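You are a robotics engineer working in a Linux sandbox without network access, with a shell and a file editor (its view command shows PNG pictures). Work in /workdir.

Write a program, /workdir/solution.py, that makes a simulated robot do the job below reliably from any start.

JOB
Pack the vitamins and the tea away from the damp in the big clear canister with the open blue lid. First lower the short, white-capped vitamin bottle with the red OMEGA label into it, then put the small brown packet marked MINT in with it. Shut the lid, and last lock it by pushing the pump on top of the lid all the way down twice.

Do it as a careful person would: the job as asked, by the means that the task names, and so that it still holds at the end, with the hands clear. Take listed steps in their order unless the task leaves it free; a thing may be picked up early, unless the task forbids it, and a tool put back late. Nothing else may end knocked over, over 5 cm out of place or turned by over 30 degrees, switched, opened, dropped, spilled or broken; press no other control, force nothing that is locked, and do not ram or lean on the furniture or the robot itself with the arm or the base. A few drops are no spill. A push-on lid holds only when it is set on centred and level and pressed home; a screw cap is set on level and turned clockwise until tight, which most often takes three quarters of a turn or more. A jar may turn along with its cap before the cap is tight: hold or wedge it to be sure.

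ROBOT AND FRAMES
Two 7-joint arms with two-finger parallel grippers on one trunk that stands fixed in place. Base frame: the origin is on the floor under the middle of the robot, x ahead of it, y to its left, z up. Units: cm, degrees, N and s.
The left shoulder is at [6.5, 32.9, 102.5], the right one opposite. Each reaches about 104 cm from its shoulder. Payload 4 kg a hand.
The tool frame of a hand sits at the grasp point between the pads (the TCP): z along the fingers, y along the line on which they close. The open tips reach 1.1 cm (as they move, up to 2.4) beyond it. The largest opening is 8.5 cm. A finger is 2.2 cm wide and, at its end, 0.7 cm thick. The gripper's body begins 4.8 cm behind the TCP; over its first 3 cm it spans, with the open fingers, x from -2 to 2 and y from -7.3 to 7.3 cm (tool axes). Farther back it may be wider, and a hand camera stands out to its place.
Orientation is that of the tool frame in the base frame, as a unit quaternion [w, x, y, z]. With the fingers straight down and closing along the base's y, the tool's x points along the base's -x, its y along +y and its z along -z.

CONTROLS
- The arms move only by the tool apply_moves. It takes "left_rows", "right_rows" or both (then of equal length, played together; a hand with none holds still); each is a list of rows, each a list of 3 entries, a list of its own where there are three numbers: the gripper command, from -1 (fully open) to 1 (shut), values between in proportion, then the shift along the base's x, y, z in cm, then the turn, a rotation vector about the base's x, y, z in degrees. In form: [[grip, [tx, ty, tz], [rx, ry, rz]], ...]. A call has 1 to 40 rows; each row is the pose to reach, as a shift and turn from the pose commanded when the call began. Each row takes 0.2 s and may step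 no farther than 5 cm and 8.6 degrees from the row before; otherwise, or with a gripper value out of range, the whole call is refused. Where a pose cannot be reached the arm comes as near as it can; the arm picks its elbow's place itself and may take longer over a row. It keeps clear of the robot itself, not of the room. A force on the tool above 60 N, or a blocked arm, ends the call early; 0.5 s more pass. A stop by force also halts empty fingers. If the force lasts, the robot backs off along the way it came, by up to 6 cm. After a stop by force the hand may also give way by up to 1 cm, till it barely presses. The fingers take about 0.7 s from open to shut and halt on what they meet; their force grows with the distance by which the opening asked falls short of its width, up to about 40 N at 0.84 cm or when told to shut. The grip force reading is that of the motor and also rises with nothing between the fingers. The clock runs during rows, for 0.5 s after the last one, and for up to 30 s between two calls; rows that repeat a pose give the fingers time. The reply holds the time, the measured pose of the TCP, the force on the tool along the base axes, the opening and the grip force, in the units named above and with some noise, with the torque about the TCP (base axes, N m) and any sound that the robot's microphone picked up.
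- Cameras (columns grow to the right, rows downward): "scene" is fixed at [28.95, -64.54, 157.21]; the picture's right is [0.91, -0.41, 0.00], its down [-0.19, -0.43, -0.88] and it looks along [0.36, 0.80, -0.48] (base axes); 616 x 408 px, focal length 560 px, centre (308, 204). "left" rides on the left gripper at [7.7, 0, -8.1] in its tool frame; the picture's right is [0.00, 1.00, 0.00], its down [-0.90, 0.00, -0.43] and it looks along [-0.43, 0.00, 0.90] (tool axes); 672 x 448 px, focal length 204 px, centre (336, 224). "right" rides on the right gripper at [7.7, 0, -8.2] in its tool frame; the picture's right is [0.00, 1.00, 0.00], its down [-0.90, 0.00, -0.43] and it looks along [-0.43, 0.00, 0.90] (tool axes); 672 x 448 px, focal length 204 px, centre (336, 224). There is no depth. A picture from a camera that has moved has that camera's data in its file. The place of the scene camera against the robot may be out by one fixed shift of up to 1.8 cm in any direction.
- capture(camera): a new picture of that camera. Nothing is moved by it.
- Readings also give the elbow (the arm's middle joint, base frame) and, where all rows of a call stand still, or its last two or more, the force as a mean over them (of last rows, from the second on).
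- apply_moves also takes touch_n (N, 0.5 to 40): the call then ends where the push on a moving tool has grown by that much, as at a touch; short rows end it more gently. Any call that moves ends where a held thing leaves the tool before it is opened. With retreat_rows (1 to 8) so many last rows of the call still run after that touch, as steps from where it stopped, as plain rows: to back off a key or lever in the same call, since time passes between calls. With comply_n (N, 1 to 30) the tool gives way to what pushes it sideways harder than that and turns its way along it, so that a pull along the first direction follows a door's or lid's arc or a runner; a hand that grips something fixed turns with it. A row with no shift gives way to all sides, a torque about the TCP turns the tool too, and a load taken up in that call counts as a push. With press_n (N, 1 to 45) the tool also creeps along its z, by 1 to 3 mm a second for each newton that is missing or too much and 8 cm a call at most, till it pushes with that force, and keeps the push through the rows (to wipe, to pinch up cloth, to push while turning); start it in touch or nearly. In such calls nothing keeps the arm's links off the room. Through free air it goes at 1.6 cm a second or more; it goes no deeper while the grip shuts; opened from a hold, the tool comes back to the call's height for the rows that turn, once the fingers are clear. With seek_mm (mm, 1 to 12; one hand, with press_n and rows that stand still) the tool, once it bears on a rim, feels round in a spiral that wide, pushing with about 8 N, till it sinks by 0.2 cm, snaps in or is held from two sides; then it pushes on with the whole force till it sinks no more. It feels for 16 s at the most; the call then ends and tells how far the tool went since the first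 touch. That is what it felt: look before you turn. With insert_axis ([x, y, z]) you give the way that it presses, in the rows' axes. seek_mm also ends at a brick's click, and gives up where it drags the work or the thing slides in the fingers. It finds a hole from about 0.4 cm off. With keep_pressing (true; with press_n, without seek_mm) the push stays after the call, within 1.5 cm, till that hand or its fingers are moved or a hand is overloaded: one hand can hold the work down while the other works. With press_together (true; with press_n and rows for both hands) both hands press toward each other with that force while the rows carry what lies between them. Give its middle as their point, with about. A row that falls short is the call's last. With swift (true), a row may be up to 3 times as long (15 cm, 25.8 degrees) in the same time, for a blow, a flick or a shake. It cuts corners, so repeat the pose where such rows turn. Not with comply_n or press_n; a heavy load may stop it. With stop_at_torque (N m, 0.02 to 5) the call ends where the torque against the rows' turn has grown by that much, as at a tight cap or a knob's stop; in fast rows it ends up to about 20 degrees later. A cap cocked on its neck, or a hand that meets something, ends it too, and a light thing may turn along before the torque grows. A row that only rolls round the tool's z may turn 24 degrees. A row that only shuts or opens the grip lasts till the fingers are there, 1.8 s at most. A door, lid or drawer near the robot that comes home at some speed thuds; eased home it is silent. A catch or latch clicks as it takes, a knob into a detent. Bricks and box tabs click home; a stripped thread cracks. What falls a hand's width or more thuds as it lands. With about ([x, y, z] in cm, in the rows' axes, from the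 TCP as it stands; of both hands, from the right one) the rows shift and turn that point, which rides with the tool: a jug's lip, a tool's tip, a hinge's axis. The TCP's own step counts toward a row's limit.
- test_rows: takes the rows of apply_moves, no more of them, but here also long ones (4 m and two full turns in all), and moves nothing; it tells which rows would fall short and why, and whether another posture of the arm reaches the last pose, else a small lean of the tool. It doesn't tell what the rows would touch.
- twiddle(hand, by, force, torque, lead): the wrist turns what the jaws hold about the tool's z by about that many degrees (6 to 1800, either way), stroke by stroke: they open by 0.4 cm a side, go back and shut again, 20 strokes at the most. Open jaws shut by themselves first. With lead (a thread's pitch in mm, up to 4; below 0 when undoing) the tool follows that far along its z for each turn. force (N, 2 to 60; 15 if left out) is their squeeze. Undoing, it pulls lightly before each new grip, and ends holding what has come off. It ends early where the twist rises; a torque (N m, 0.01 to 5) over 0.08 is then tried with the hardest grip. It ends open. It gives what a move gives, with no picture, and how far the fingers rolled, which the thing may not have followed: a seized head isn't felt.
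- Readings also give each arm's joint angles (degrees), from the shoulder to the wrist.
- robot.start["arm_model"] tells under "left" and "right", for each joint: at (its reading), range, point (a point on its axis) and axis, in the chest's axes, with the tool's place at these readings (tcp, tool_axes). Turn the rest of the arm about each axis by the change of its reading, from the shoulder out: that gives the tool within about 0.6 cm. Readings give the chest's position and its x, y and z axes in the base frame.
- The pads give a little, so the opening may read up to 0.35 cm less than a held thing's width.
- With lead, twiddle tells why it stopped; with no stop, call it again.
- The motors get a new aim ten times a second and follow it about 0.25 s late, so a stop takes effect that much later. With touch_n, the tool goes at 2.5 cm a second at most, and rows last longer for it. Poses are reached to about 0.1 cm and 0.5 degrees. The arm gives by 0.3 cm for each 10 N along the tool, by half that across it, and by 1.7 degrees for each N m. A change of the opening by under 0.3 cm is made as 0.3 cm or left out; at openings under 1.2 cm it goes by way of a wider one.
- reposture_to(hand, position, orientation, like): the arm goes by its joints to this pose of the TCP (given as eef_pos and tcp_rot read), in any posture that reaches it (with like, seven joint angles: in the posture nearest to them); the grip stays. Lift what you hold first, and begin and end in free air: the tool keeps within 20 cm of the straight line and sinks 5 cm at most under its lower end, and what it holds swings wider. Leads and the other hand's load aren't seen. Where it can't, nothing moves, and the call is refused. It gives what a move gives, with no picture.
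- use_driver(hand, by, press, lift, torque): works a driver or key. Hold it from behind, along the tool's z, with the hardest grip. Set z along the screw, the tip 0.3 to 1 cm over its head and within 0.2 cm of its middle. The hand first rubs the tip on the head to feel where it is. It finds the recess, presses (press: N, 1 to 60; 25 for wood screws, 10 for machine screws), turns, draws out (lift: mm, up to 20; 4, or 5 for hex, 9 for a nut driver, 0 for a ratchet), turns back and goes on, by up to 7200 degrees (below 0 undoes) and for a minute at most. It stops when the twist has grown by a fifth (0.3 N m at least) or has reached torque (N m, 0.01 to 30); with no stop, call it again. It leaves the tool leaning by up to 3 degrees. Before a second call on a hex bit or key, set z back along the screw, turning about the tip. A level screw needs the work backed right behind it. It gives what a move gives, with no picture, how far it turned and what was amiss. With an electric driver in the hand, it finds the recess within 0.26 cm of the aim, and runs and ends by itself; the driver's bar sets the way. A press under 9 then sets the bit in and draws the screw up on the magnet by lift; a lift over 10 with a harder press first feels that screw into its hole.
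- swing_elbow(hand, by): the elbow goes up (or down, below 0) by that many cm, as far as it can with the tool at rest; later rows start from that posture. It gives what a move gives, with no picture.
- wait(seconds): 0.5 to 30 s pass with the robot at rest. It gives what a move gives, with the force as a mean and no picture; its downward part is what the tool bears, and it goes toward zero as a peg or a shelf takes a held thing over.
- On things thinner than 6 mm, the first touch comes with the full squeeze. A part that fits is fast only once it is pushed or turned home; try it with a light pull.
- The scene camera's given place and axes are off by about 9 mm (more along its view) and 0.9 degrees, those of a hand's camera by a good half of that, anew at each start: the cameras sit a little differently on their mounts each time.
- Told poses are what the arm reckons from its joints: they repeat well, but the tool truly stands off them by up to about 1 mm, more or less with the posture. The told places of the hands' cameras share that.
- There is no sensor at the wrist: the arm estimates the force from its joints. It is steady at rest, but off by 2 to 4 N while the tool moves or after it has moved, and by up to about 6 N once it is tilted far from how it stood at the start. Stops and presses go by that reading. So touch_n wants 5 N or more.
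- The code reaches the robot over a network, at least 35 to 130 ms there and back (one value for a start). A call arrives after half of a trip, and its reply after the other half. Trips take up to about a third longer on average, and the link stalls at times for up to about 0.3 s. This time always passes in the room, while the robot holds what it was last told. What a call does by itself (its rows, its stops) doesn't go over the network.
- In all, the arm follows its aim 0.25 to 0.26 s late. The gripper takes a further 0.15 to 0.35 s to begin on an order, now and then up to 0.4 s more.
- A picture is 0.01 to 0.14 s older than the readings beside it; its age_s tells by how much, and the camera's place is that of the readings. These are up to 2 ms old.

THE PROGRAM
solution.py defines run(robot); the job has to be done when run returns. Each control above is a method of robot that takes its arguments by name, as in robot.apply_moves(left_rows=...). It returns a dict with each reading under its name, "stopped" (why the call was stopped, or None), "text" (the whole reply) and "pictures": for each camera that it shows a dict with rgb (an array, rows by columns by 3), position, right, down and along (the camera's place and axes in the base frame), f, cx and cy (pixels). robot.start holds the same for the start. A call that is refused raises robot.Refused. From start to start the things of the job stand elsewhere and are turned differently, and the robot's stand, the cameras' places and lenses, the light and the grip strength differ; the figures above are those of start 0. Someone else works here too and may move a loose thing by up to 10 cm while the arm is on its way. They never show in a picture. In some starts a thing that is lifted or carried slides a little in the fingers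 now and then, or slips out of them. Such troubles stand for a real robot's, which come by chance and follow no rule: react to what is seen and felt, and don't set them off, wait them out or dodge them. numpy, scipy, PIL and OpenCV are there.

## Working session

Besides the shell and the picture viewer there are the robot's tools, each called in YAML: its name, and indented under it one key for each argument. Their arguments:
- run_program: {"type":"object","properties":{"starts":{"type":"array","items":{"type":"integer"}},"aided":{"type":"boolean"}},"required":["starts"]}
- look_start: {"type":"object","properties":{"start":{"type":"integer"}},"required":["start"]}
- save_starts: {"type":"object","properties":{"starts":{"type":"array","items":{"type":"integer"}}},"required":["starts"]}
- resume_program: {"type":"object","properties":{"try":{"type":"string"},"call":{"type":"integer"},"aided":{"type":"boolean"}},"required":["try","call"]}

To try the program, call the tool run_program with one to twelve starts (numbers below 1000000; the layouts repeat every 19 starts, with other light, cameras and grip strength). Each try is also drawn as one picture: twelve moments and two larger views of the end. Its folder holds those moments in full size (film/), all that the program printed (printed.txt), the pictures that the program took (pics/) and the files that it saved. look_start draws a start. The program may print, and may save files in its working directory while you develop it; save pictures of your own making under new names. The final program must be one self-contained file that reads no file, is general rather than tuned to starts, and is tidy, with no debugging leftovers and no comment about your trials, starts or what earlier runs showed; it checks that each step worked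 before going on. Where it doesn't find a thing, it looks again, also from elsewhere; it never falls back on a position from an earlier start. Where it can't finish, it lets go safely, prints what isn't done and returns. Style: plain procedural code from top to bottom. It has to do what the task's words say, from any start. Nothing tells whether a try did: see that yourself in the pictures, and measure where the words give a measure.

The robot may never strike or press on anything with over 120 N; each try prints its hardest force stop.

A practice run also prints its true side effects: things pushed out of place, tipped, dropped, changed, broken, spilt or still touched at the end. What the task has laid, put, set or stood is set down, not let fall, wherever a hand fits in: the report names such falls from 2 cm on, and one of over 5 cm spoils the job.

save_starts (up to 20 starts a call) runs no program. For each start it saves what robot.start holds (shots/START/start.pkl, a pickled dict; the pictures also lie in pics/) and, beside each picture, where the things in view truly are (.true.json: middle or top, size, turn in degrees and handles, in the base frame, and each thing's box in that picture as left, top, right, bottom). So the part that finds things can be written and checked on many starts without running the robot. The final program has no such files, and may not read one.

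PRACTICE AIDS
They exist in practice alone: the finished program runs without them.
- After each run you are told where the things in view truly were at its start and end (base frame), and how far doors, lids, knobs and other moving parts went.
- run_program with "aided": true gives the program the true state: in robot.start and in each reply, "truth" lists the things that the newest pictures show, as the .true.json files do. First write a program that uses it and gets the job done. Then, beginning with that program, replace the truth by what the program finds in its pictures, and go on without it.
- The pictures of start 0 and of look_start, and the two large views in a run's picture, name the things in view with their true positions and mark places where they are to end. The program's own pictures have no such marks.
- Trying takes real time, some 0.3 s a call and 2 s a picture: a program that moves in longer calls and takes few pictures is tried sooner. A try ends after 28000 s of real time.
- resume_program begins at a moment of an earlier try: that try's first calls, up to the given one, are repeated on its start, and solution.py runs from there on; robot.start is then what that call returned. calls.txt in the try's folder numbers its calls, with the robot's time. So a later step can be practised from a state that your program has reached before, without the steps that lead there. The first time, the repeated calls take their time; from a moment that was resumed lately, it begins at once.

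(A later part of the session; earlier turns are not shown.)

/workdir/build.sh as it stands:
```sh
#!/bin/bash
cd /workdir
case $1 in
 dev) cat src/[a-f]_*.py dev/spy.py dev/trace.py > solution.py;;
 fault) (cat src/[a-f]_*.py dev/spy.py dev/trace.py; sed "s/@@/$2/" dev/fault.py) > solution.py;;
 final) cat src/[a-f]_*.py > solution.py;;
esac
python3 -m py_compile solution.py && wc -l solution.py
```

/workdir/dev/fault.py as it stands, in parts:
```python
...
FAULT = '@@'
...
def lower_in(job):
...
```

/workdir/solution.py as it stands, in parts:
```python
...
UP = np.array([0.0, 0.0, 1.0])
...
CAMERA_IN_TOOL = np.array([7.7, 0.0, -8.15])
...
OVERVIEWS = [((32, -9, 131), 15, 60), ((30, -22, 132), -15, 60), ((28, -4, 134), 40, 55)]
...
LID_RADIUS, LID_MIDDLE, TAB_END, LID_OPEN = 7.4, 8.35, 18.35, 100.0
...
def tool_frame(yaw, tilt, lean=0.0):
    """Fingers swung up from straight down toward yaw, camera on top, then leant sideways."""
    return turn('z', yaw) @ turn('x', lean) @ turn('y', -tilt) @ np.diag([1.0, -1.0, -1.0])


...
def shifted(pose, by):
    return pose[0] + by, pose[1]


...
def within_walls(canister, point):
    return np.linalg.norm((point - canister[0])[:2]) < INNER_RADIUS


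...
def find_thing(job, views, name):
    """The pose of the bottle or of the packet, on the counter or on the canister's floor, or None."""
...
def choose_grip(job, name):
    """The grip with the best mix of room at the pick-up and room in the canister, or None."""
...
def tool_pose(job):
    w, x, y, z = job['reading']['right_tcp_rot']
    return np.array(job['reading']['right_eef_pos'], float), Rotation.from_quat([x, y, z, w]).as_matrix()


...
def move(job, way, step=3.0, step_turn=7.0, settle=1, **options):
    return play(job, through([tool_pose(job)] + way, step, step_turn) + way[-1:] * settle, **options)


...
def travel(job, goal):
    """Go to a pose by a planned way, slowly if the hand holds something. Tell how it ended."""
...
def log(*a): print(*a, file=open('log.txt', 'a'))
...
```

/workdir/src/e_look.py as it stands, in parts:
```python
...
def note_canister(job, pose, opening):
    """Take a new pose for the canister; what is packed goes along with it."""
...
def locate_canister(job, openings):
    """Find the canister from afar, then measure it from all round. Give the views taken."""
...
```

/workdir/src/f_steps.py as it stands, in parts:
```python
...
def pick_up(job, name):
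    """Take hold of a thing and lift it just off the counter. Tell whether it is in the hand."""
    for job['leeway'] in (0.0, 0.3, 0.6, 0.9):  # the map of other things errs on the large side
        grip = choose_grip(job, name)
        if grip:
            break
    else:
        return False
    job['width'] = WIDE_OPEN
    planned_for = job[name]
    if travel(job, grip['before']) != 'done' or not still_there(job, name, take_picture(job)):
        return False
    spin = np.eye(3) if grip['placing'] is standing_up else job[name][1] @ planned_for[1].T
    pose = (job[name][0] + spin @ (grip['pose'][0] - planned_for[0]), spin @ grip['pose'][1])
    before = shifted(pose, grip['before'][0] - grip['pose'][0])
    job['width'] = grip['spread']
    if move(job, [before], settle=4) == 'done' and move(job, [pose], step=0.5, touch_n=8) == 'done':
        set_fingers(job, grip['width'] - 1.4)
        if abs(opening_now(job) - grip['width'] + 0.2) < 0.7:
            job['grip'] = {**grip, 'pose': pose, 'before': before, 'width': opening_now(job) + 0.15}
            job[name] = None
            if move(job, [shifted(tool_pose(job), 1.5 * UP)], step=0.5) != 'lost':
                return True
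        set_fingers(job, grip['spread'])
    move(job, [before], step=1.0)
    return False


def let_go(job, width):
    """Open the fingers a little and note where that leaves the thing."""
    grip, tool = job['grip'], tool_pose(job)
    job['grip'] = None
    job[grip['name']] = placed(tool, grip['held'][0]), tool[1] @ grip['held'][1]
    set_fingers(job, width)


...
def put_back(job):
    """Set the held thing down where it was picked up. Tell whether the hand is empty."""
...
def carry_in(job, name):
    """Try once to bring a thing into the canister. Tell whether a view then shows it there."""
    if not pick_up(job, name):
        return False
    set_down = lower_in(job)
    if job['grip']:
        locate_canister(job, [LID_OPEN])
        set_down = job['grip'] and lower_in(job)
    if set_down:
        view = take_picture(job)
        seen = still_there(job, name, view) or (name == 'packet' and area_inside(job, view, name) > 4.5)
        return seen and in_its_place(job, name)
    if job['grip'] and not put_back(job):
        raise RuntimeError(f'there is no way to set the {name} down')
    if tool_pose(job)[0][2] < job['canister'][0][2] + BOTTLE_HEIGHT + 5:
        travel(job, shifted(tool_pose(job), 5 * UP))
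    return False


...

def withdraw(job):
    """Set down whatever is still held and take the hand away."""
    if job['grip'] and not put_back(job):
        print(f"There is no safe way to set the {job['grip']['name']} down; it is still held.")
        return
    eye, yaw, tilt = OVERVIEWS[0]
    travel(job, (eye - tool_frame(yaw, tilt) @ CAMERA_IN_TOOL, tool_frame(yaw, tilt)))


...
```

```bash
cd /workdir && cat src/c_plan.py
```

```text
# ---------------------------------------------------------------- room for the hand

def fingertip(width):
    return np.interp(width, [0, 2.5, 5, 6.5, 8.5], [2.4, 2.35, 2.0, 1.7, 1.1])


def hand_points(width):
    """Points on the edges of the gripper, its camera and the wrist, in the tool frame."""
    half, tip = width / 2, fingertip(width)
    knuckle = (1.35, np.interp(width, [0, 2.5, 5, 8.5], [6.1, 6.5, 6.85, 6.9]), -6.0 - 0.32 * width)
    quarter = np.vstack([
        along_line([(0, half + 0.7, tip), (1.1, half + 0.7, tip), (1.1, half, tip), (0, half, tip)], 1),
        along_line([(1.1, half + 0.7, tip), (1.1, half + 1.35, tip - 1.9),
                    (1.35, half + 3.1, tip - 4.5), knuckle, (1.95, 3.75, -9.5)], 0.7),
        along_line([(1.1, half, tip), (1.1, half, tip - 3.75), (1.95, half + 1.3, tip - 4.2),
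                    (1.95, 1.3, -7.7)], 1),
        along_line([(1.9, 0, -4.8), (1.9, 2, -4.8), (1.9, 4.2, -8)], 1.5)])
    return np.vstack([quarter * (x, y, 1) for x in (1, -1) for y in (1, -1)]
                     + [ring(3.75, z, 16) for z in (-8.5, -10.5, -13)]
                     + [ring(4.8, z, 10) for z in (-16, -20, -25, -31)]
                     + [box_edges((-5.5, -1.8, -11.4), (-3.6, 1.8, -8), 2.5),
                        box_edges((6.2, -1.3, -11), (9.8, 1.3, -7.7), 2.7),
                        box_edges((3.5, -4.5, -17), (8, 4.5, -13.5), 4.6)])


def bottle_points():
    """The bottle's outline about its middle."""
    return np.vstack([ring(BOTTLE_RADIUS, z - BOTTLE_HEIGHT / 2, 16)
                      for z in np.linspace(0, BOTTLE_HEIGHT, 6)])


def packet_points():
    return box_edges(-PACKET_SIZE / 2, PACKET_SIZE / 2, 1.0)


def gap(*overshoots):
    """Distance to a solid, from how far a point lies outside each of its square-set bounds."""
    outside = np.sqrt(sum(np.maximum(o, 0) ** 2 for o in overshoots))
    return outside + np.minimum(np.max(overshoots, axis=0), 0)


def distance_to_things(job, world, ignore=None):
    """How far points in the base frame are from the counter and from the things of the job."""
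    x, y, z = np.moveaxis(local(job['canister'], world), -1, 0)
    gaps = [z + 0.7, gap(abs(np.hypot(x, y) - (INNER_RADIUS + OUTER_RADIUS) / 2) - 0.2, z - RIM),
            gap(abs(x - HINGE[0]) - 1.0, abs(y) - 2, abs(z - RIM + 0.5) - 2.2)]
    x, y, z = np.moveaxis(local(lid_pose(job['canister'], job['opening']), world), -1, 0)
    out = np.hypot(x + LID_MIDDLE, y)
    gaps += [gap(out - LID_RADIUS, abs(z) - 0.9), gap(out - 2, abs(z - 4) - 4),
             gap(abs(x + TAB_END / 2) - TAB_END / 2, abs(y) - 2, abs(z) - 0.6)]
    if job['bottle'] and ignore != 'bottle':
        x, y, z = np.moveaxis(local(job['bottle'], world), -1, 0)
        radius = np.where(z > 3, CAP_RADIUS - 0.1, BOTTLE_RADIUS)
        gaps.append(gap(np.hypot(x, y) - radius, abs(z) - BOTTLE_HEIGHT / 2))
    if job['packet'] and ignore != 'packet':
        gaps.append(gap(*np.moveaxis(abs(local(job['packet'], world)) - PACKET_SIZE / 2, -1, 0)))
    return np.min(gaps, axis=0)


def clearance(job, poses, points, ignore=None):
    """For each tool pose, the least distance from these tool points to what stands about."""
    world = np.array([placed(pose, points) for pose in poses], np.float32)
    gaps = distance_to_things(job, world, ignore)
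    if job['clutter']:
        corner, distances = job['clutter']
        cells = np.moveaxis(world - corner, -1, 0) / CELL
        gaps = np.minimum(gaps, job['leeway'] + ndimage.map_coordinates(distances, cells, order=1, mode='nearest'))
    return gaps.min(axis=1)


def elbow_up_joints(poses):
    """The arm's joint angles for each pose, with the elbow straight up."""
    frames = np.array([pose[1] for pose in poses])
    reach = np.array([pose[0] for pose in poses]) - HAND_LENGTH * frames[:, :, 2] - SHOULDER
    stretch = np.linalg.norm(reach, axis=1)
    elbow = np.arccos(np.clip((stretch ** 2 - UPPER_ARM ** 2 - FOREARM ** 2) / (2 * UPPER_ARM * FOREARM), -1, 1))
    pan = np.arctan2(reach[:, 1], reach[:, 0])
    lean = np.arccos(reach[:, 2] / stretch) - np.arctan2(FOREARM * np.sin(elbow), UPPER_ARM + FOREARM * np.cos(elbow))
    forearm = Rotation.from_euler('ZY', np.c_[pan, lean + elbow])
    wrist = (forearm.inv() * Rotation.from_matrix(frames * [-1, -1, 1])).as_euler('ZYZ')
    return np.degrees(np.c_[pan, lean, 0 * pan, elbow, wrist]) * JOINT_SIGNS


def poses_at(joints):
    """The tool's pose for each row of joint angles."""
    angles = np.radians(joints) * JOINT_SIGNS
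    upper = Rotation.from_euler('ZY', angles[:, :2])
    fore = upper * Rotation.from_euler('ZY', angles[:, 2:4])
    hand = fore * Rotation.from_euler('ZYZ', angles[:, 4:])
    spots = SHOULDER + upper.apply(UPPER_ARM * UP) + fore.apply(FOREARM * UP) + hand.apply(HAND_LENGTH * UP)
    return list(zip(spots, hand.as_matrix() * [-1, -1, 1]))


def reachable(poses):
    """Whether the arm, elbow up, takes each pose with elbow and wrist clear of their stops and not straight."""
    elbow, twist, bend, roll = elbow_up_joints(poses)[:, 3:].T
    return (elbow > 20) & (elbow < 138) & (bend > 14) & (bend < 108) & (abs(twist) < 135) & (abs(roll) < 148)


def plain_route(job, start, goal, points, ignore):
    """A short and roomy way to the goal in a few straight legs, as a list of poses, or None."""
    at_start, at_goal = clearance(job, [start, goal], points, ignore)
    least = min(0.3, at_start, max(at_goal, 0.0)) - 0.05

    def length(a, b):
        return np.linalg.norm(a[0] - b[0])

    def cost(*way):
        poses = through(way, 2.0, 10.0)
        if not all(fits or length(pose, start) < 3 for pose, fits in zip(poses, reachable(poses))):
            return np.inf
        rooms = clearance(job, poses, points, ignore)
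        if rooms.min() < least:
            return np.inf
        return sum(map(length, way, way[1:])) + 12 * (np.maximum(2.0 - rooms, 0) ** 2).sum()

    best, best_cost = [goal], cost(start, goal)
    if best_cost < length(start, goal) + 6:
        return best
    asides = [np.zeros(3)] + [rise * UP for rise in (3, 7, 12, 18)]
    asides += [rise * UP + out * heading(yaw) for yaw in range(90, 301, 30)
               for out, rise in ((4, 3), (4, 8), (8, 3), (8, 12), (14, 7))]
    exits = [(cost(start, pose), pose) for pose in (shifted(start, a) for a in asides)]
    entries = [(cost(pose, goal), pose) for pose in (shifted(goal, a) for a in asides)]
    pairs = sorted(((c + d, a, b) for c, a in exits for d, b in entries if c + d < np.inf),
                   key=lambda pair: pair[0] + length(*pair[1:]))
    hub = (job['canister'][0] + (-14, -6, 33), tool_frame(20, 30))
    for ends, a, b in pairs[:120] + pairs[120::25]:
        for middle in ([a, b], [a, hub, b]):
            if ends + sum(map(length, middle, middle[1:])) < best_cost - 2:
                total = ends + cost(*middle)
                if total < best_cost:
                    best, best_cost = middle + [goal], total
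    return best if best_cost < np.inf else None


def edge_out(job, pose, points, ignore):
    """Small steps up from a tight spot, each the best of many for room, rise and reach."""
    least = min(0.3, clearance(job, [pose], points, ignore)[0]) - 0.05
    scatter = np.random.default_rng(0).normal(size=(120, 6))
    shifts, turns = 0.6 * scatter[:, :3] + 0.8 * UP, Rotation.from_rotvec(2.5 * scatter[:, 3:], degrees=True)
    way = [pose]
    for _ in range(8):
        steps = list(zip(way[-1][0] + shifts, turns.as_matrix() @ way[-1][1]))
        rooms = clearance(job, steps, points, ignore)
        fits = reachable(steps) & (rooms >= least)
        merits = np.minimum(rooms, 2) + shifts[:, 2] + np.minimum(elbow_up_joints(steps)[:, 3], 40) / 8
        if fits.any():
            way.append(steps[np.where(fits, merits, -np.inf).argmax()])
    return way


def plan_route(job, start, goal, points, ignore=None):
    """A way to the goal that edges out of a tight start or into a tight goal if need be, or None."""
    way = plain_route(job, start, goal, points, ignore)
    if way is None:
        way_out, way_in = (edge_out(job, pose, points, ignore) for pose in (start, goal))
        way = plain_route(job, way_out[-1], way_in[-1], points, ignore)
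        return way and way_out[1:] + way + way_in[-2::-1]
    return way


# ---------------------------------------------------------------- choosing grips

def make_grip(name, thing, pose, width, spread):
    """A grip on a thing: where the tool stands and how the thing then lies in the tool frame."""
    return {'name': name, 'pose': pose, 'width': width, 'spread': spread,
            'held': (local(pose, thing[0]), pose[1].T @ thing[1])}


def rank_grips(job, grips):
    """Give each grip its best way in and the room on that way. Drop those that have none."""
    usable = []
    hands = {spread: hand_points(spread) for spread in {grip['spread'] for grip in grips}}
    for grip in itertools.compress(grips, reachable([grip['pose'] for grip in grips])):
        pose, hand = grip['pose'], hands[grip['spread']]
        room = clearance(job, [pose], hand, grip['name'])[0]
        if room < 0.25:
            continue
        ways_in = []
        for back in (-pose[1][:, 2], unit(pose[1] @ (1, 0, -1))):
            poses = [shifted(pose, back * d) for d in (1.5, 3, 4.5, 6.5)]
            if back[2] > 0.3 and reachable(poses).all():
                ways_in.append((min(room, clearance(job, poses, hand, grip['name']).min()), poses[-1]))
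        if ways_in:
            grip['room'], grip['before'] = max(ways_in, key=lambda way: round(way[0], 1))
            if grip['room'] >= 0.25:
                usable.append(grip)
    return usable


def cap_grips(job):
    """Grips on the top of the standing bottle, with the tool slanted from the robot's side."""
    top = job['bottle'][0] + UP * (BOTTLE_HEIGHT / 2 - 1.1)
    grips = []
    for yaw, tilt in itertools.product(range(-40, 131, 5), range(10, 56, 5)):
        frame = tool_frame(yaw, tilt)
        pose = top - np.interp(tilt, (10, 25), (0.9, 0.4)) * frame[:, 2], frame
        grip = make_grip('bottle', job['bottle'], pose, 2 * CAP_RADIUS, 6.0)
        grips.append({**grip, 'placing': standing_up, 'kind': tilt,
                      'cost': abs(tilt - 35) / 40 + abs(yaw - 45) / 150 + 0.5 * (tilt < 25)})
    return grips


def lying_grips(job):
    """Grips anywhere along the lying bottle, rolled to either side or askew; the pads then turn it."""
    middle, axes = job['bottle']
    grips = []
    for sign, offset, skew in itertools.product((1, -1), np.linspace(-3.6, 2.4, 6), (0, 15, -15, 30, -30)):
        pinched, yaw = middle + sign * offset * axes[:, 2], bearing(sign * axes[:, 2]) + skew
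        turned = pinched - offset * heading(yaw), turn('z', skew) @ axes
        if skew and clearance(job, [turned], bottle_points(), 'bottle')[0] < 0:
            continue
        spread = 2 * BOTTLE_RADIUS + 1.0 + abs(skew) / 14
        for tilt, lean in itertools.product(range(0, 51, 10), range(-24, 25, 8)):
            frame, roll = tool_frame(yaw, tilt, lean), np.radians(abs(lean))
            deepest = min(1.8, (BOTTLE_RADIUS - 0.3 - (spread / 2 + 0.7) * np.sin(roll)) / np.cos(roll))
            tip = (pinched + heading(yaw) * tilt / 90
                   + tool_frame(yaw, 0, lean)[:, 2] * (deepest - 1.1 * np.sin(np.radians(tilt))))
            pose = tip - fingertip(2 * BOTTLE_RADIUS) * frame[:, 2], frame
            if deepest > 0.7:
                grips.append({**make_grip('bottle', turned, pose, 2 * BOTTLE_RADIUS, spread),
                              'placing': laying_bottle, 'kind': (tilt, offset),
                              'cost': abs(lean) / 40 + abs(skew) / 50 + abs(offset) / 10 + tilt / 100})
    return grips


def packet_grips(job):
    """Grips across two opposite sides of the packet, on whichever face it rests."""
    middle, axes = job['packet']
    upward = int(np.argmax(abs(axes[2])))
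    height = PACKET_SIZE[upward]
    grips = []
    sides = itertools.permutations({0, 1, 2} - {upward})
    for (lengthwise, across), skew in itertools.product(sides, range(-20, 21, 10)):
        width, slack = PACKET_SIZE[across], max(PACKET_SIZE[lengthwise] / 2 - 1.5, 0)
        turned = middle, turn('z', skew) @ axes
        for sign, tilt, offset, lean in itertools.product((1, -1), range(0, 51, 10), (-1, 0, 1), (0, 9, -9)):
            yaw = bearing(sign * turned[1][:, lengthwise])
            upright, frame = tool_frame(yaw, tilt), tool_frame(yaw, tilt, lean)
            lowest = 0.5 + 1.1 * np.sin(np.radians(tilt)) + (width / 2 + 1) * np.sin(np.radians(abs(lean)))
            if lowest > height - 0.7:
                continue
            tip = (middle + heading(yaw) * (offset * slack + tilt / 90)
                   + UP * (max(height - 1.7, lowest) - height / 2))
            square = tip - fingertip(width) * upright[:, 2], upright
            grip = make_grip('packet', turned, square, width, width + 1.2 + abs(skew) / 16)
            grips.append({**grip, 'pose': (tip - fingertip(width) * frame[:, 2], frame), 'placing': laying_packet,
                          'kind': (across, tilt, offset, abs(lean)),
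                          'cost': abs(lean) / 15 + abs(tilt - 20) / 100 + abs(skew) / 7})
    return grips


def load_points(grip):
    return placed(grip['held'], bottle_points() if grip['name'] == 'bottle' else packet_points())


def way_down(job, grip, pose):
    """Poses from above the rim straight down to a pose, slanted at the top if reach demands it."""
    lowest = local(job['canister'], placed(pose, load_points(grip)))[:, 2].min()
    rises = [RIM + 2.0 - lowest, 7.0, 4.5, 3.0, 1.5, 0.0]
    outward = heading(bearing(pose[0] - SHOULDER) - 90)
    for slant in (0, 6, 12):
        poses = [(pose[0] + UP * rise, Rotation.from_rotvec(
            outward * np.radians(slant) * np.clip(rise / 5 - 0.8, 0, 1)).as_matrix() @ pose[1]) for rise in rises]
        if reachable(poses).all():
            return poses
    return None


def best_way_down(job, grip, choices):
    """Of (pose, cost) choices for letting go, the one that best trades cost against room."""
    points = np.vstack([hand_points(grip['width'] + 0.5), load_points(grip)])
    poses, costs = zip(*choices)
    rooms = clearance(job, poses, points, grip['name'])
    merits = np.where(reachable(poses), 4 * np.minimum(rooms, 0.45) - costs, -np.inf)
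    best = None
    for k in np.argsort(-merits)[:20]:
        if rooms[k] < 0.1 or merits[k] == -np.inf or (best and merits[k] <= best['merit']):
            continue
        way = way_down(job, grip, poses[k])
        room = clearance(job, way, points, grip['name']).min() if way else 0
        merit = 4 * min(room, 0.45) - costs[k]
        if room >= 0.1 and (best is None or merit > best['merit']):
            best = {'way': way, 'room': room, 'merit': merit}
    return best


def standing_up(job, grip):
    """Stand the bottle near the wall on the robot's left, which leaves the middle for the packet."""
    middle, axes = grip['held']
    axis = axes[:, 2] * -np.sign(axes[2, 2])
    tilt = np.degrees(np.arctan2(axis[0], -axis[2]))
    hinge = bearing(job['canister'][1][:, 0])
    choices = []
    for yaw, skew, out in itertools.product(range(60, 131, 10), (-10, 0, 10), (4.1, 3.9, 3.7, 3.5, 3.3)):
        frame = tool_frame(hinge + yaw, tilt)
        spot = job['canister'][0] + out * heading(hinge + yaw + skew) + UP * (FLOOR + BOTTLE_HEIGHT / 2)
        choices.append(((spot - frame @ middle, frame), 1.5 * (4.1 - out) + abs(yaw + skew - 95) / 60))
    return best_way_down(job, grip, choices)


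def laying_bottle(job, grip):
    """Set down a bottle that is held sideways, at a slant from which it settles flat on the floor."""
    middle, axes = grip['held']
    hinge = bearing(job['canister'][1][:, 0])
    choices = []
    for yaw, tilt in itertools.product((-120, -90, -60, 60, 90, 120), range(-24, 25, 6)):
        frame = tool_frame(hinge + yaw, tilt)
        slope = abs(frame[2] @ axes[:, 2])
        touching = FLOOR + BOTTLE_HEIGHT / 2 * slope + BOTTLE_RADIUS * np.sqrt(1 - slope ** 2)
        for ahead, fall in itertools.product(np.arange(-1.5, 1.6, 0.3), (0, 1) if slope < 0.55 else ()):
            spot = job['canister'][0] + heading(hinge + yaw) * ahead + UP * (touching + fall)
            choices.append(((spot - frame @ middle, frame), slope + 0.4 * fall))
    return best_way_down(job, grip, choices) if choices else None


def laying_packet(job, grip):
    """Lay the packet beside the bottle, as low as there is room for, the hand upright in the mouth."""
    centre, (bottle, axes) = job['canister'][0], job['bottle']
    aside = centre - bottle
    if not stands_upright(job['bottle']):
        across = np.cross(UP, axes[:, 2])
        aside = np.copysign(1, across @ aside) * across
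    away = bearing(aside)
    choices = []
    for yaw, tilt in itertools.product((-15, 0, 15, 165, 180, 195), (-6, 0, 6)):
        frame = tool_frame(away + yaw, tilt)
        touching = FLOOR - (load_points(grip) @ frame[2]).min()
        settled = FLOOR + PACKET_SIZE[2] / 2 - frame[2] @ grip['held'][0]
        for ahead, height in itertools.product((-0.3, 0, 0.3, 0.6, 1.0, 1.5, 2.1),
                                               {max(touching, settled + fall) for fall in (0.5, 1.6, 3, 4.2, 5.6)}):
            spot = centre + heading(away) * ahead + heading(away + yaw) * np.sin(np.radians(tilt)) * (RIM - height)
            fall = height - settled
            choices.append(((spot + UP * height, frame), 0.1 * (height - touching) + (fall > 1.8) + (fall > 4.5)))
    return best_way_down(job, grip, choices)


def choose_grip(job, name):
    """The grip with the best mix of room at the pick-up and room in the canister, or None."""
    if name == 'packet':
        grips = packet_grips(job)
    else:
        grips = cap_grips(job) if stands_upright(job[name]) else lying_grips(job)
    grips = rank_grips(job, grips)
    for grip in grips:
        grip['merit'] = 1.2 * np.sqrt(min(grip['room'], 2.0)) - grip['cost']
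    best_of_kind = {}
    for grip in sorted(grips, key=lambda grip: -grip['merit']):
        best_of_kind.setdefault(grip['kind'], grip)
    best, best_merit = None, -np.inf
    for grip in list(best_of_kind.values())[:14]:
        down = grip['placing'](job, grip) if grip['merit'] + 1.8 > best_merit else None
        if down and grip['merit'] + down['merit'] > best_merit:
            best, best_merit = grip, grip['merit'] + down['merit']
    return best
```

```bash
cd /workdir && cat src/d_move.py src/e_look.py dev/fault.py
```

```text
# ---------------------------------------------------------------- moving

def tool_pose(job):
    w, x, y, z = job['reading']['right_tcp_rot']
    return np.array(job['reading']['right_eef_pos'], float), Rotation.from_quat([x, y, z, w]).as_matrix()


def opening_now(job):
    return job['reading']['right_width']


def play(job, poses, **options):
    """Run the tool through poses, one to a row. Tell how it ended: done, lost, touch or short."""
    grip = float(np.clip(1 - 2 * job['width'] / WIDE_OPEN, -1, 1))
    while poses:
        here, frame = tool_pose(job)
        turns = Rotation.from_matrix([pose[1] @ frame.T for pose in poses[:40]]).as_rotvec(degrees=True)
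        count = max(1, int(np.cumprod(np.linalg.norm(turns, axis=1) < 165).sum()))
        rows = [[grip, (pose[0] - here).tolist(), by.tolist()] for pose, by in zip(poses[:count], turns)]
        job['reading'] = job['robot'].apply_moves(right_rows=rows, **options)
        stopped = job['reading']['stopped']
        if job['grip'] and ('left the tool' in (stopped or '') or opening_now(job) < job['grip']['width'] - 1.1):
            job['grip'] = None
            return 'lost'
        if stopped:
            return 'touch'
        if 'out of reach' in job['reading']['text']:
            return 'short'
        poses = poses[count:]
    return 'done'


def move(job, way, step=3.0, step_turn=7.0, settle=1, **options):
    return play(job, through([tool_pose(job)] + way, step, step_turn) + way[-1:] * settle, **options)


def set_fingers(job, width):
    job['width'] = width
    return play(job, [tool_pose(job)] * 3)


def raise_elbow(job):
    """The elbow drifts sideways as the hand moves; bring it back up when it has gone far."""
    here, frame = tool_pose(job)
    ahead = unit(here - HAND_LENGTH * frame[:, 2] - SHOULDER)
    above = unit(UP - ahead * ahead[2])
    out = np.array(job['reading']['right_elbow']) - SHOULDER
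    out -= ahead * (out @ ahead)
    if unit(out) @ above < np.cos(np.radians(25)):
        rise = np.linalg.norm(out) * above[2] - out[2]
        job['reading'] = job['robot'].swing_elbow(hand='right', by=float(rise))


def moving_points(job, width):
    """Points on the hand, with its load if it has one or else with the fingers at this width."""
    grip = job['grip']
    return np.vstack([hand_points(grip['width']), load_points(grip)]) if grip else hand_points(width)


def go_by_joints(job, goal):
    """Reach a pose by plain joint moves, elbow up. Tell whether the arm took that way."""
    position, (x, y, z, w) = goal[0].tolist(), Rotation.from_matrix(goal[1]).as_quat().tolist()
    try:
        job['reading'] = job['robot'].reposture_to(hand='right', position=position, orientation=[w, x, y, z],
                                                   like=elbow_up_joints([goal])[0].tolist())
    except job['robot'].Refused:
        return False
    return not job['reading']['stopped']


def travel(job, goal):
    """Go to a pose by a planned way, slowly if the hand holds something. Tell how it ended."""
    grip = job['grip']
    points = moving_points(job, max(opening_now(job), job['width']))
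    joints = np.linspace(job['reading']['right_joint angles'], elbow_up_joints([goal])[0], 25)
    if joints[:, 1].min() < 12:
        # With the upper arm near upright, a straight move can wind the shoulder up against its stop.
        arc = poses_at(joints)
        sag = min(arc[0][0][2], arc[-1][0][2]) - min(pose[0][2] for pose in arc)
        if sag < 2 and (not job['canister'] or clearance(job, arc, points).min() > 2.5) and go_by_joints(job, goal):
            return play(job, [goal] * 2)
    if not grip:
        raise_elbow(job)
    way = plan_route(job, tool_pose(job), goal, points, grip and grip['name']) if job['canister'] else [goal]
    if way is None:
        return 'short'
    return move(job, way, *((1.5, 6.0) if grip else (3.0, 7.0)), settle=2)


def park_arms(job):
    """Draw the left hand back out of the way and give the right arm an elbow-up posture."""
    robot = job['robot']
    here = np.array(job['reading']['left_eef_pos'], float)
    way = along_line([here, (27, here[1], 116), (20, 52, 116)], 3.5)
    job['reading'] = robot.apply_moves(left_rows=[[-1, (p - here).tolist(), [0, 0, 0]] for p in way])
    rest = np.array([30.0, -30.0, 118.0])
    move(job, [(rest, tool_pose(job)[1])])
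    if not go_by_joints(job, (rest, tool_frame(0, 0))):
        raise RuntimeError('the right arm could not take its working posture')


# ---------------------------------------------------------------- looking about

def look_from(job, base, places):
    """Views from camera places about a point, each drawn in toward the shoulder as far as need be."""
    views = []
    for eye, yaw, tilt in places:
        frame = tool_frame(yaw, tilt)
        inward = heading(bearing(SHOULDER - base - eye))
        poses = [(base + eye - frame @ CAMERA_IN_TOOL + pull * inward + rise * UP, frame)
                 for pull, rise in ((0, 0), (2, 0), (0, 3), (4, 0), (6, 0), (4, 4), (9, 0), (12, 0))]
        fits = reachable(poses)
        if job['canister']:
            fits &= clearance(job, poses, moving_points(job, WIDE_OPEN)) > 2
        if fits.any() and travel(job, poses[fits.argmax()]) == 'done':
            if not job['grip'] and job['width'] < WIDE_OPEN:
                set_fingers(job, WIDE_OPEN)
            views.append(take_picture(job))
    return views


def note_canister(job, pose, opening):
    """Take a new pose for the canister; what is packed goes along with it."""
    for name in job['packed']:
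        if job[name]:
            job[name] = (placed(pose, local(job['canister'], job[name][0])),
                         pose[1] @ job['canister'][1].T @ job[name][1])
    job['canister'], job['opening'] = pose, opening


def locate_canister(job, openings):
    """Find the canister from afar, then measure it from all round. Give the views taken."""
    for place in 2 * OVERVIEWS:
        views = look_from(job, np.zeros(3), [place])
        rough = views and find_canister(views[0], openings)
        if not rough:
            continue
        note_canister(job, *rough)
        views += look_from(job, job['canister'][0], ROUND_CANISTER)
        if not job['mount'].any() and not calibrate_camera(job, views):
            continue
        pose, opening, support = fit_canister(views, *rough, (3, 3, 3, 10, 3),
                                              [('blue', 2.5), ('blue', 1), ('colour', 0.4), ('colour', 0.2)])
        if typical(support) > 0.7 and typical(support[-2:]) > 0.6:
            note_canister(job, pose, opening)
            return views
    raise RuntimeError('the canister with the blue lid was not found')


def survey(job):
    """Find the canister, the things that are still to be packed and all that stands near them."""
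    names = [name for name in SIZES if name not in job['packed']]
    views = locate_canister(job, [LID_OPEN])
    for name in names:
        job[name] = find_thing(job, views, name)
    for name in names:
        spot = job[name][0] if job[name] else job['canister'][0] + 14 * heading(90 + 120 * job['misses'])
        views += look_from(job, np.r_[spot[:2], job['canister'][0][2]], OVER_THING)
    for name in names:
        job[name] = find_thing(job, views, name)
    job['misses'] += not all(job[name] for name in names)
    map_clutter(job, views)
    return views


def still_there(job, name, view):
    """Fine-tune a resting thing's pose from a close view. Tell whether it is about where it was."""
    pose, support = fit_thing([view], name, job[name], 0.6)
    if typical(support) < 0.6 or np.linalg.norm(pose[0] - job[name][0]) > 1.0:
        return False
    job[name] = pose
    return True


def canister_still_there(job, view, within):
    """Whether the part of the lid that a view shows lies where it should."""
    pose, _, support = fit_canister([view], job['canister'], job['opening'], (0.5, 0.5, 0.1, 1, 0.3),
                                    [('blue', 0.8), ('colour', 0.3)])
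    return typical(support) > 0.6 and np.linalg.norm(pose[0] - job['canister'][0]) < within


def check_load(job, view):
    """Allow for the held thing having slid down or swung between the pads. A hanging bottle stays upright."""
    grip, tool = job['grip'], tool_pose(job)
    down = -tool[1][2] * (1, 0, 1)

    def held_at(change):
        swing = turn('y', change[2])
        return swing @ grip['held'][0] + change[0] * np.cross((0, 1, 0), down) + change[1] * down, swing @ grip['held'][1]

    def solids_at(change):
        middle, axes = held_at(change)
        return shape_of(grip['name'], (placed(tool, middle), tool[1] @ axes))

    spread = np.array([0.15, 1.0, 0.1] if grip['placing'] is standing_up else [0.4, 0.8, 4.0])
    change, support = fit_outline([view], solids_at, spread, [('colour', 0.8), ('colour', 0.4), ('colour', 0.2)])
    if typical(support) > 0.7 and (abs(change) > (0.4, 0.5, 9)).any():
        grip['held'] = held_at(change)


def area_inside(job, view, name):
    """The red-brown area, in square cm, that a view shows through the canister's mouth."""
    mouth = np.zeros_like(view['free'])
    shapes = [(placed(job['canister'], ring(INNER_RADIUS, RIM)), 1)]
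    if name == 'packet':
        shapes.append((placed(job['bottle'], 1.1 * bottle_points()), 0))
    for points, value in shapes:
        cv2.fillConvexPoly(mouth, cv2.convexHull(project(view, points).astype(np.int32)), value)
    room = np.zeros_like(mouth)
    low = np.vstack([ring(INNER_RADIUS, z) for z in (FLOOR, 5.5)])
    cv2.fillConvexPoly(room, cv2.convexHull(project(view, placed(job['canister'], low)).astype(np.int32)), 1)
    return (view['red'] * mouth * room * view['free']).sum() / pixels_per_cm(view, job['canister'][0] + 3 * UP) ** 2

# ---- injected faults (practice only)
FAULT = '@@'
_fired = set()
def _rng(job):
    return np.random.default_rng(int(np.asarray(job['robot'].start['pictures']['scene']['rgb'], np.int64).sum()) + len(_fired))
def _once(key):
    if key in FAULT.split() and key not in _fired:
        _fired.add(key); return True
def _wrong(job, name, lo=3, hi=9):
    r = _rng(job); d = heading(r.uniform(0, 360)) * r.uniform(lo, hi)
    job[name] = shifted(job[name], d); log('  FAULT belief', name, d)
_li = lower_in
def lower_in(job):
    name = job['grip']['name']
    if _once('tip_' + name):
        r = _rng(job); p = tool_pose(job); mid = placed(p, job['grip']['held'][0])
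        for k in range(300):
            axis = heading(r.uniform(0, 360))
            R = Rotation.from_rotvec(axis * np.radians(38 if name == 'bottle' else 50)).as_matrix()
            goal = (mid + R @ (p[0] - mid) + r.uniform(1, 2 + k / 40) * UP + r.normal(0, 1, 3) * (1, 1, 0), R @ p[1])
            way = between(p, goal, 1, 5)
            if reachable(way).all() and clearance(job, way, moving_points(job, 8), name).min() > 0.3 and clearance(job, [goal], hand_points(8), name)[0] > 0.3: break
        move(job, [goal], step=1.0)
        log('  FAULT tip', name, axis)
        job['grip'] = None; set_fingers(job, 8.0); job['robot'].wait(seconds=1)
        if tool_pose(job)[0][2] < 110: pass
        return False
    if _once('can_' + name): _wrong(job, 'canister', 2, 6)
    return _li(job)
_pu = pick_up
def pick_up(job, name):
    if _once('move_' + name): _wrong(job, name)
    return _pu(job, name)
_sl = swing_lid
def swing_lid(job):
    if _once('can_lid'): _wrong(job, 'canister', 2, 6)
    return _sl(job)
_op = over_pump
def over_pump(job):
    if _once('can_pump'): _wrong(job, 'canister', 2, 6)
    return _op(job)
```

```bash
cd /workdir && cp -r src src_bak4 && cat dev/ed.py && python3 - <<'EOF'
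import re
def sub(path, a, b):
    s = open(path).read()
    assert s.count(a) == 1, (path, a, s.count(a))
    open(path, 'w').write(s.replace(a, b))

sub('src/f_steps.py', '''    for job['leeway'] in (0.0, 0.3, 0.6, 0.9):  # the map of other things errs on the large side
        grip = choose_grip(job, name)
''', '''    for leeway in (0.0, 0.3, 0.6, 0.9):  # the map of other things errs on the large side
        job['leeway'] = leeway
        grip = choose_grip(job, name)
''')
sub('src/f_steps.py', '''        locate_canister(job, [LID_OPEN])
        set_down = job['grip'] and lower_in(job)
''', '''        find_packed(job, locate_canister(job, [LID_OPEN]))
        set_down = job['grip'] and lower_in(job)
''')
sub('src/e_look.py', '''def survey(job):
''', '''def find_packed(job, views):
    """Look again where the packed things stand in the canister."""
    for name in job['packed']:
        pose = find_thing(job, views, name)
        if pose and within_walls(job['canister'], pose[0]):
            job[name] = pose


def survey(job):
''')
sub('src/e_look.py', '''    views = locate_canister(job, [LID_OPEN])
    for name in names:
''', '''    views = locate_canister(job, [LID_OPEN])
    find_packed(job, views)
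    for name in names:
''')
sub('src/e_look.py', '''        return swing @ grip['held'][0] + change[0] * np.cross((0, 1, 0), down) + change[1] * down, swing @ grip['held'][1]
''', '''        slide = change[0] * np.cross((0, 1, 0), down) + change[1] * down
        return swing @ grip['held'][0] + slide, swing @ grip['held'][1]
''')
sub('src/f_steps.py', '''    if job['grip'] and not put_back(job):
        print(f"There is no safe way to set the {job['grip']['name']} down; it is still held.")
        return
    eye, yaw, tilt = OVERVIEWS[0]
    travel(job, (eye - tool_frame(yaw, tilt) @ CAMERA_IN_TOOL, tool_frame(yaw, tilt)))
''', '''    if job['grip'] and not put_back(job):
        if move(job, [shifted(tool_pose(job), -40 * UP)], step=0.5, touch_n=7) == 'touch':
            let_go(job, job['grip']['spread'])
    eye, yaw, tilt = OVERVIEWS[0]
    travel(job, (eye - tool_frame(yaw, tilt) @ CAMERA_IN_TOOL, tool_frame(yaw, tilt)))
''')
sub('src/f_steps.py', '''    withdraw(job)
''', '''    try:
        withdraw(job)
    except robot.Refused as trouble:
        print(f'The hand could not be taken away: {trouble}')
''')
sub('dev/fault.py', "    job[name] = shifted(job[name], d); log('  FAULT belief', name, d)\n",
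 "    if name == 'canister': note_canister(job, shifted(job[name], d), job['opening'])\n    else: job[name] = shifted(job[name], d)\n    log('  FAULT belief', name, d)\n")
# blank lines between the parts
import glob
for p in sorted(glob.glob('src/[a-f]_*.py')):
    s = open(p).read().strip('\n') + '\n'
    if not p.startswith('src/f_'): s += '\n\n'
    open(p, 'w').write(s)
EOF
./build.sh final; awk 'length>120{print FILENAME":"FNR": "length}' solution.py; python3 -m pyflakes solution.py 2>&1 | head; python3 - <<'EOF'
import ast,re
src=open('/workdir/solution.py').read()
t=ast.parse(src)
names=[]
for n in t.body:
    if isinstance(n,ast.FunctionDef): names.append(n.name)
    elif isinstance(n,ast.Assign):
        for x in ast.walk(n.targets[0]):
            if isinstance(x,ast.Name): names.append(x.id)
for n in names:
    if len(re.findall(r'\b'+n+r'\b',src))<2: print('unused',n)
for f in ast.walk(t):
    if isinstance(f,ast.FunctionDef):
        st={x.id for x in ast.walk(f) if isinstance(x,ast.Name) and isinstance(x.ctx,ast.Store)}|{a.arg for a in f.args.args}
        ld={x.id for x in ast.walk(f) if isinstance(x,ast.Name) and isinstance(x.ctx,ast.Load)}
        if st-ld-{'_'}: print(f.name,st-ld-{'_'})
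        if not ast.get_docstring(f): print('nodoc',f.name,end='; ')
EOF
```

```text
def sub(f, old, new):
    f='/workdir/src/'+f; s=open(f).read(); assert s.count(old)==1, (f, old, s.count(old)); open(f,'w').write(s.replace(old,new))
def cut(f, a, b, new):
    f='/workdir/src/'+f; s=open(f).read(); assert s.count(a)==1,(f,a,s.count(a)); i=s.index(a); j=s.index(b,i) if b else len(s); open(f,'w').write(s[:i]+new+s[j:])
1322 solution.py
python3.13: No module named pyflakes
unused run
nodoc unit; nodoc dot; nodoc turn; nodoc heading; nodoc bearing; nodoc placed; nodoc local; nodoc shifted; nodoc ring; nodoc corners; nodoc along_line; nodoc box_edges; nodoc through; nodoc stands_upright; nodoc within_walls; nodoc project; nodoc pixels_per_cm; nodoc fingertip; nodoc packet_points; nodoc load_points; nodoc tool_pose; nodoc opening_now; nodoc move; nodoc set_fingers; nodoc shut_lid; nodoc pump; nodoc run; nodoc nearby; nodoc length; nodoc cost; nodoc held_at; nodoc solids_at; nodoc misses; 
```

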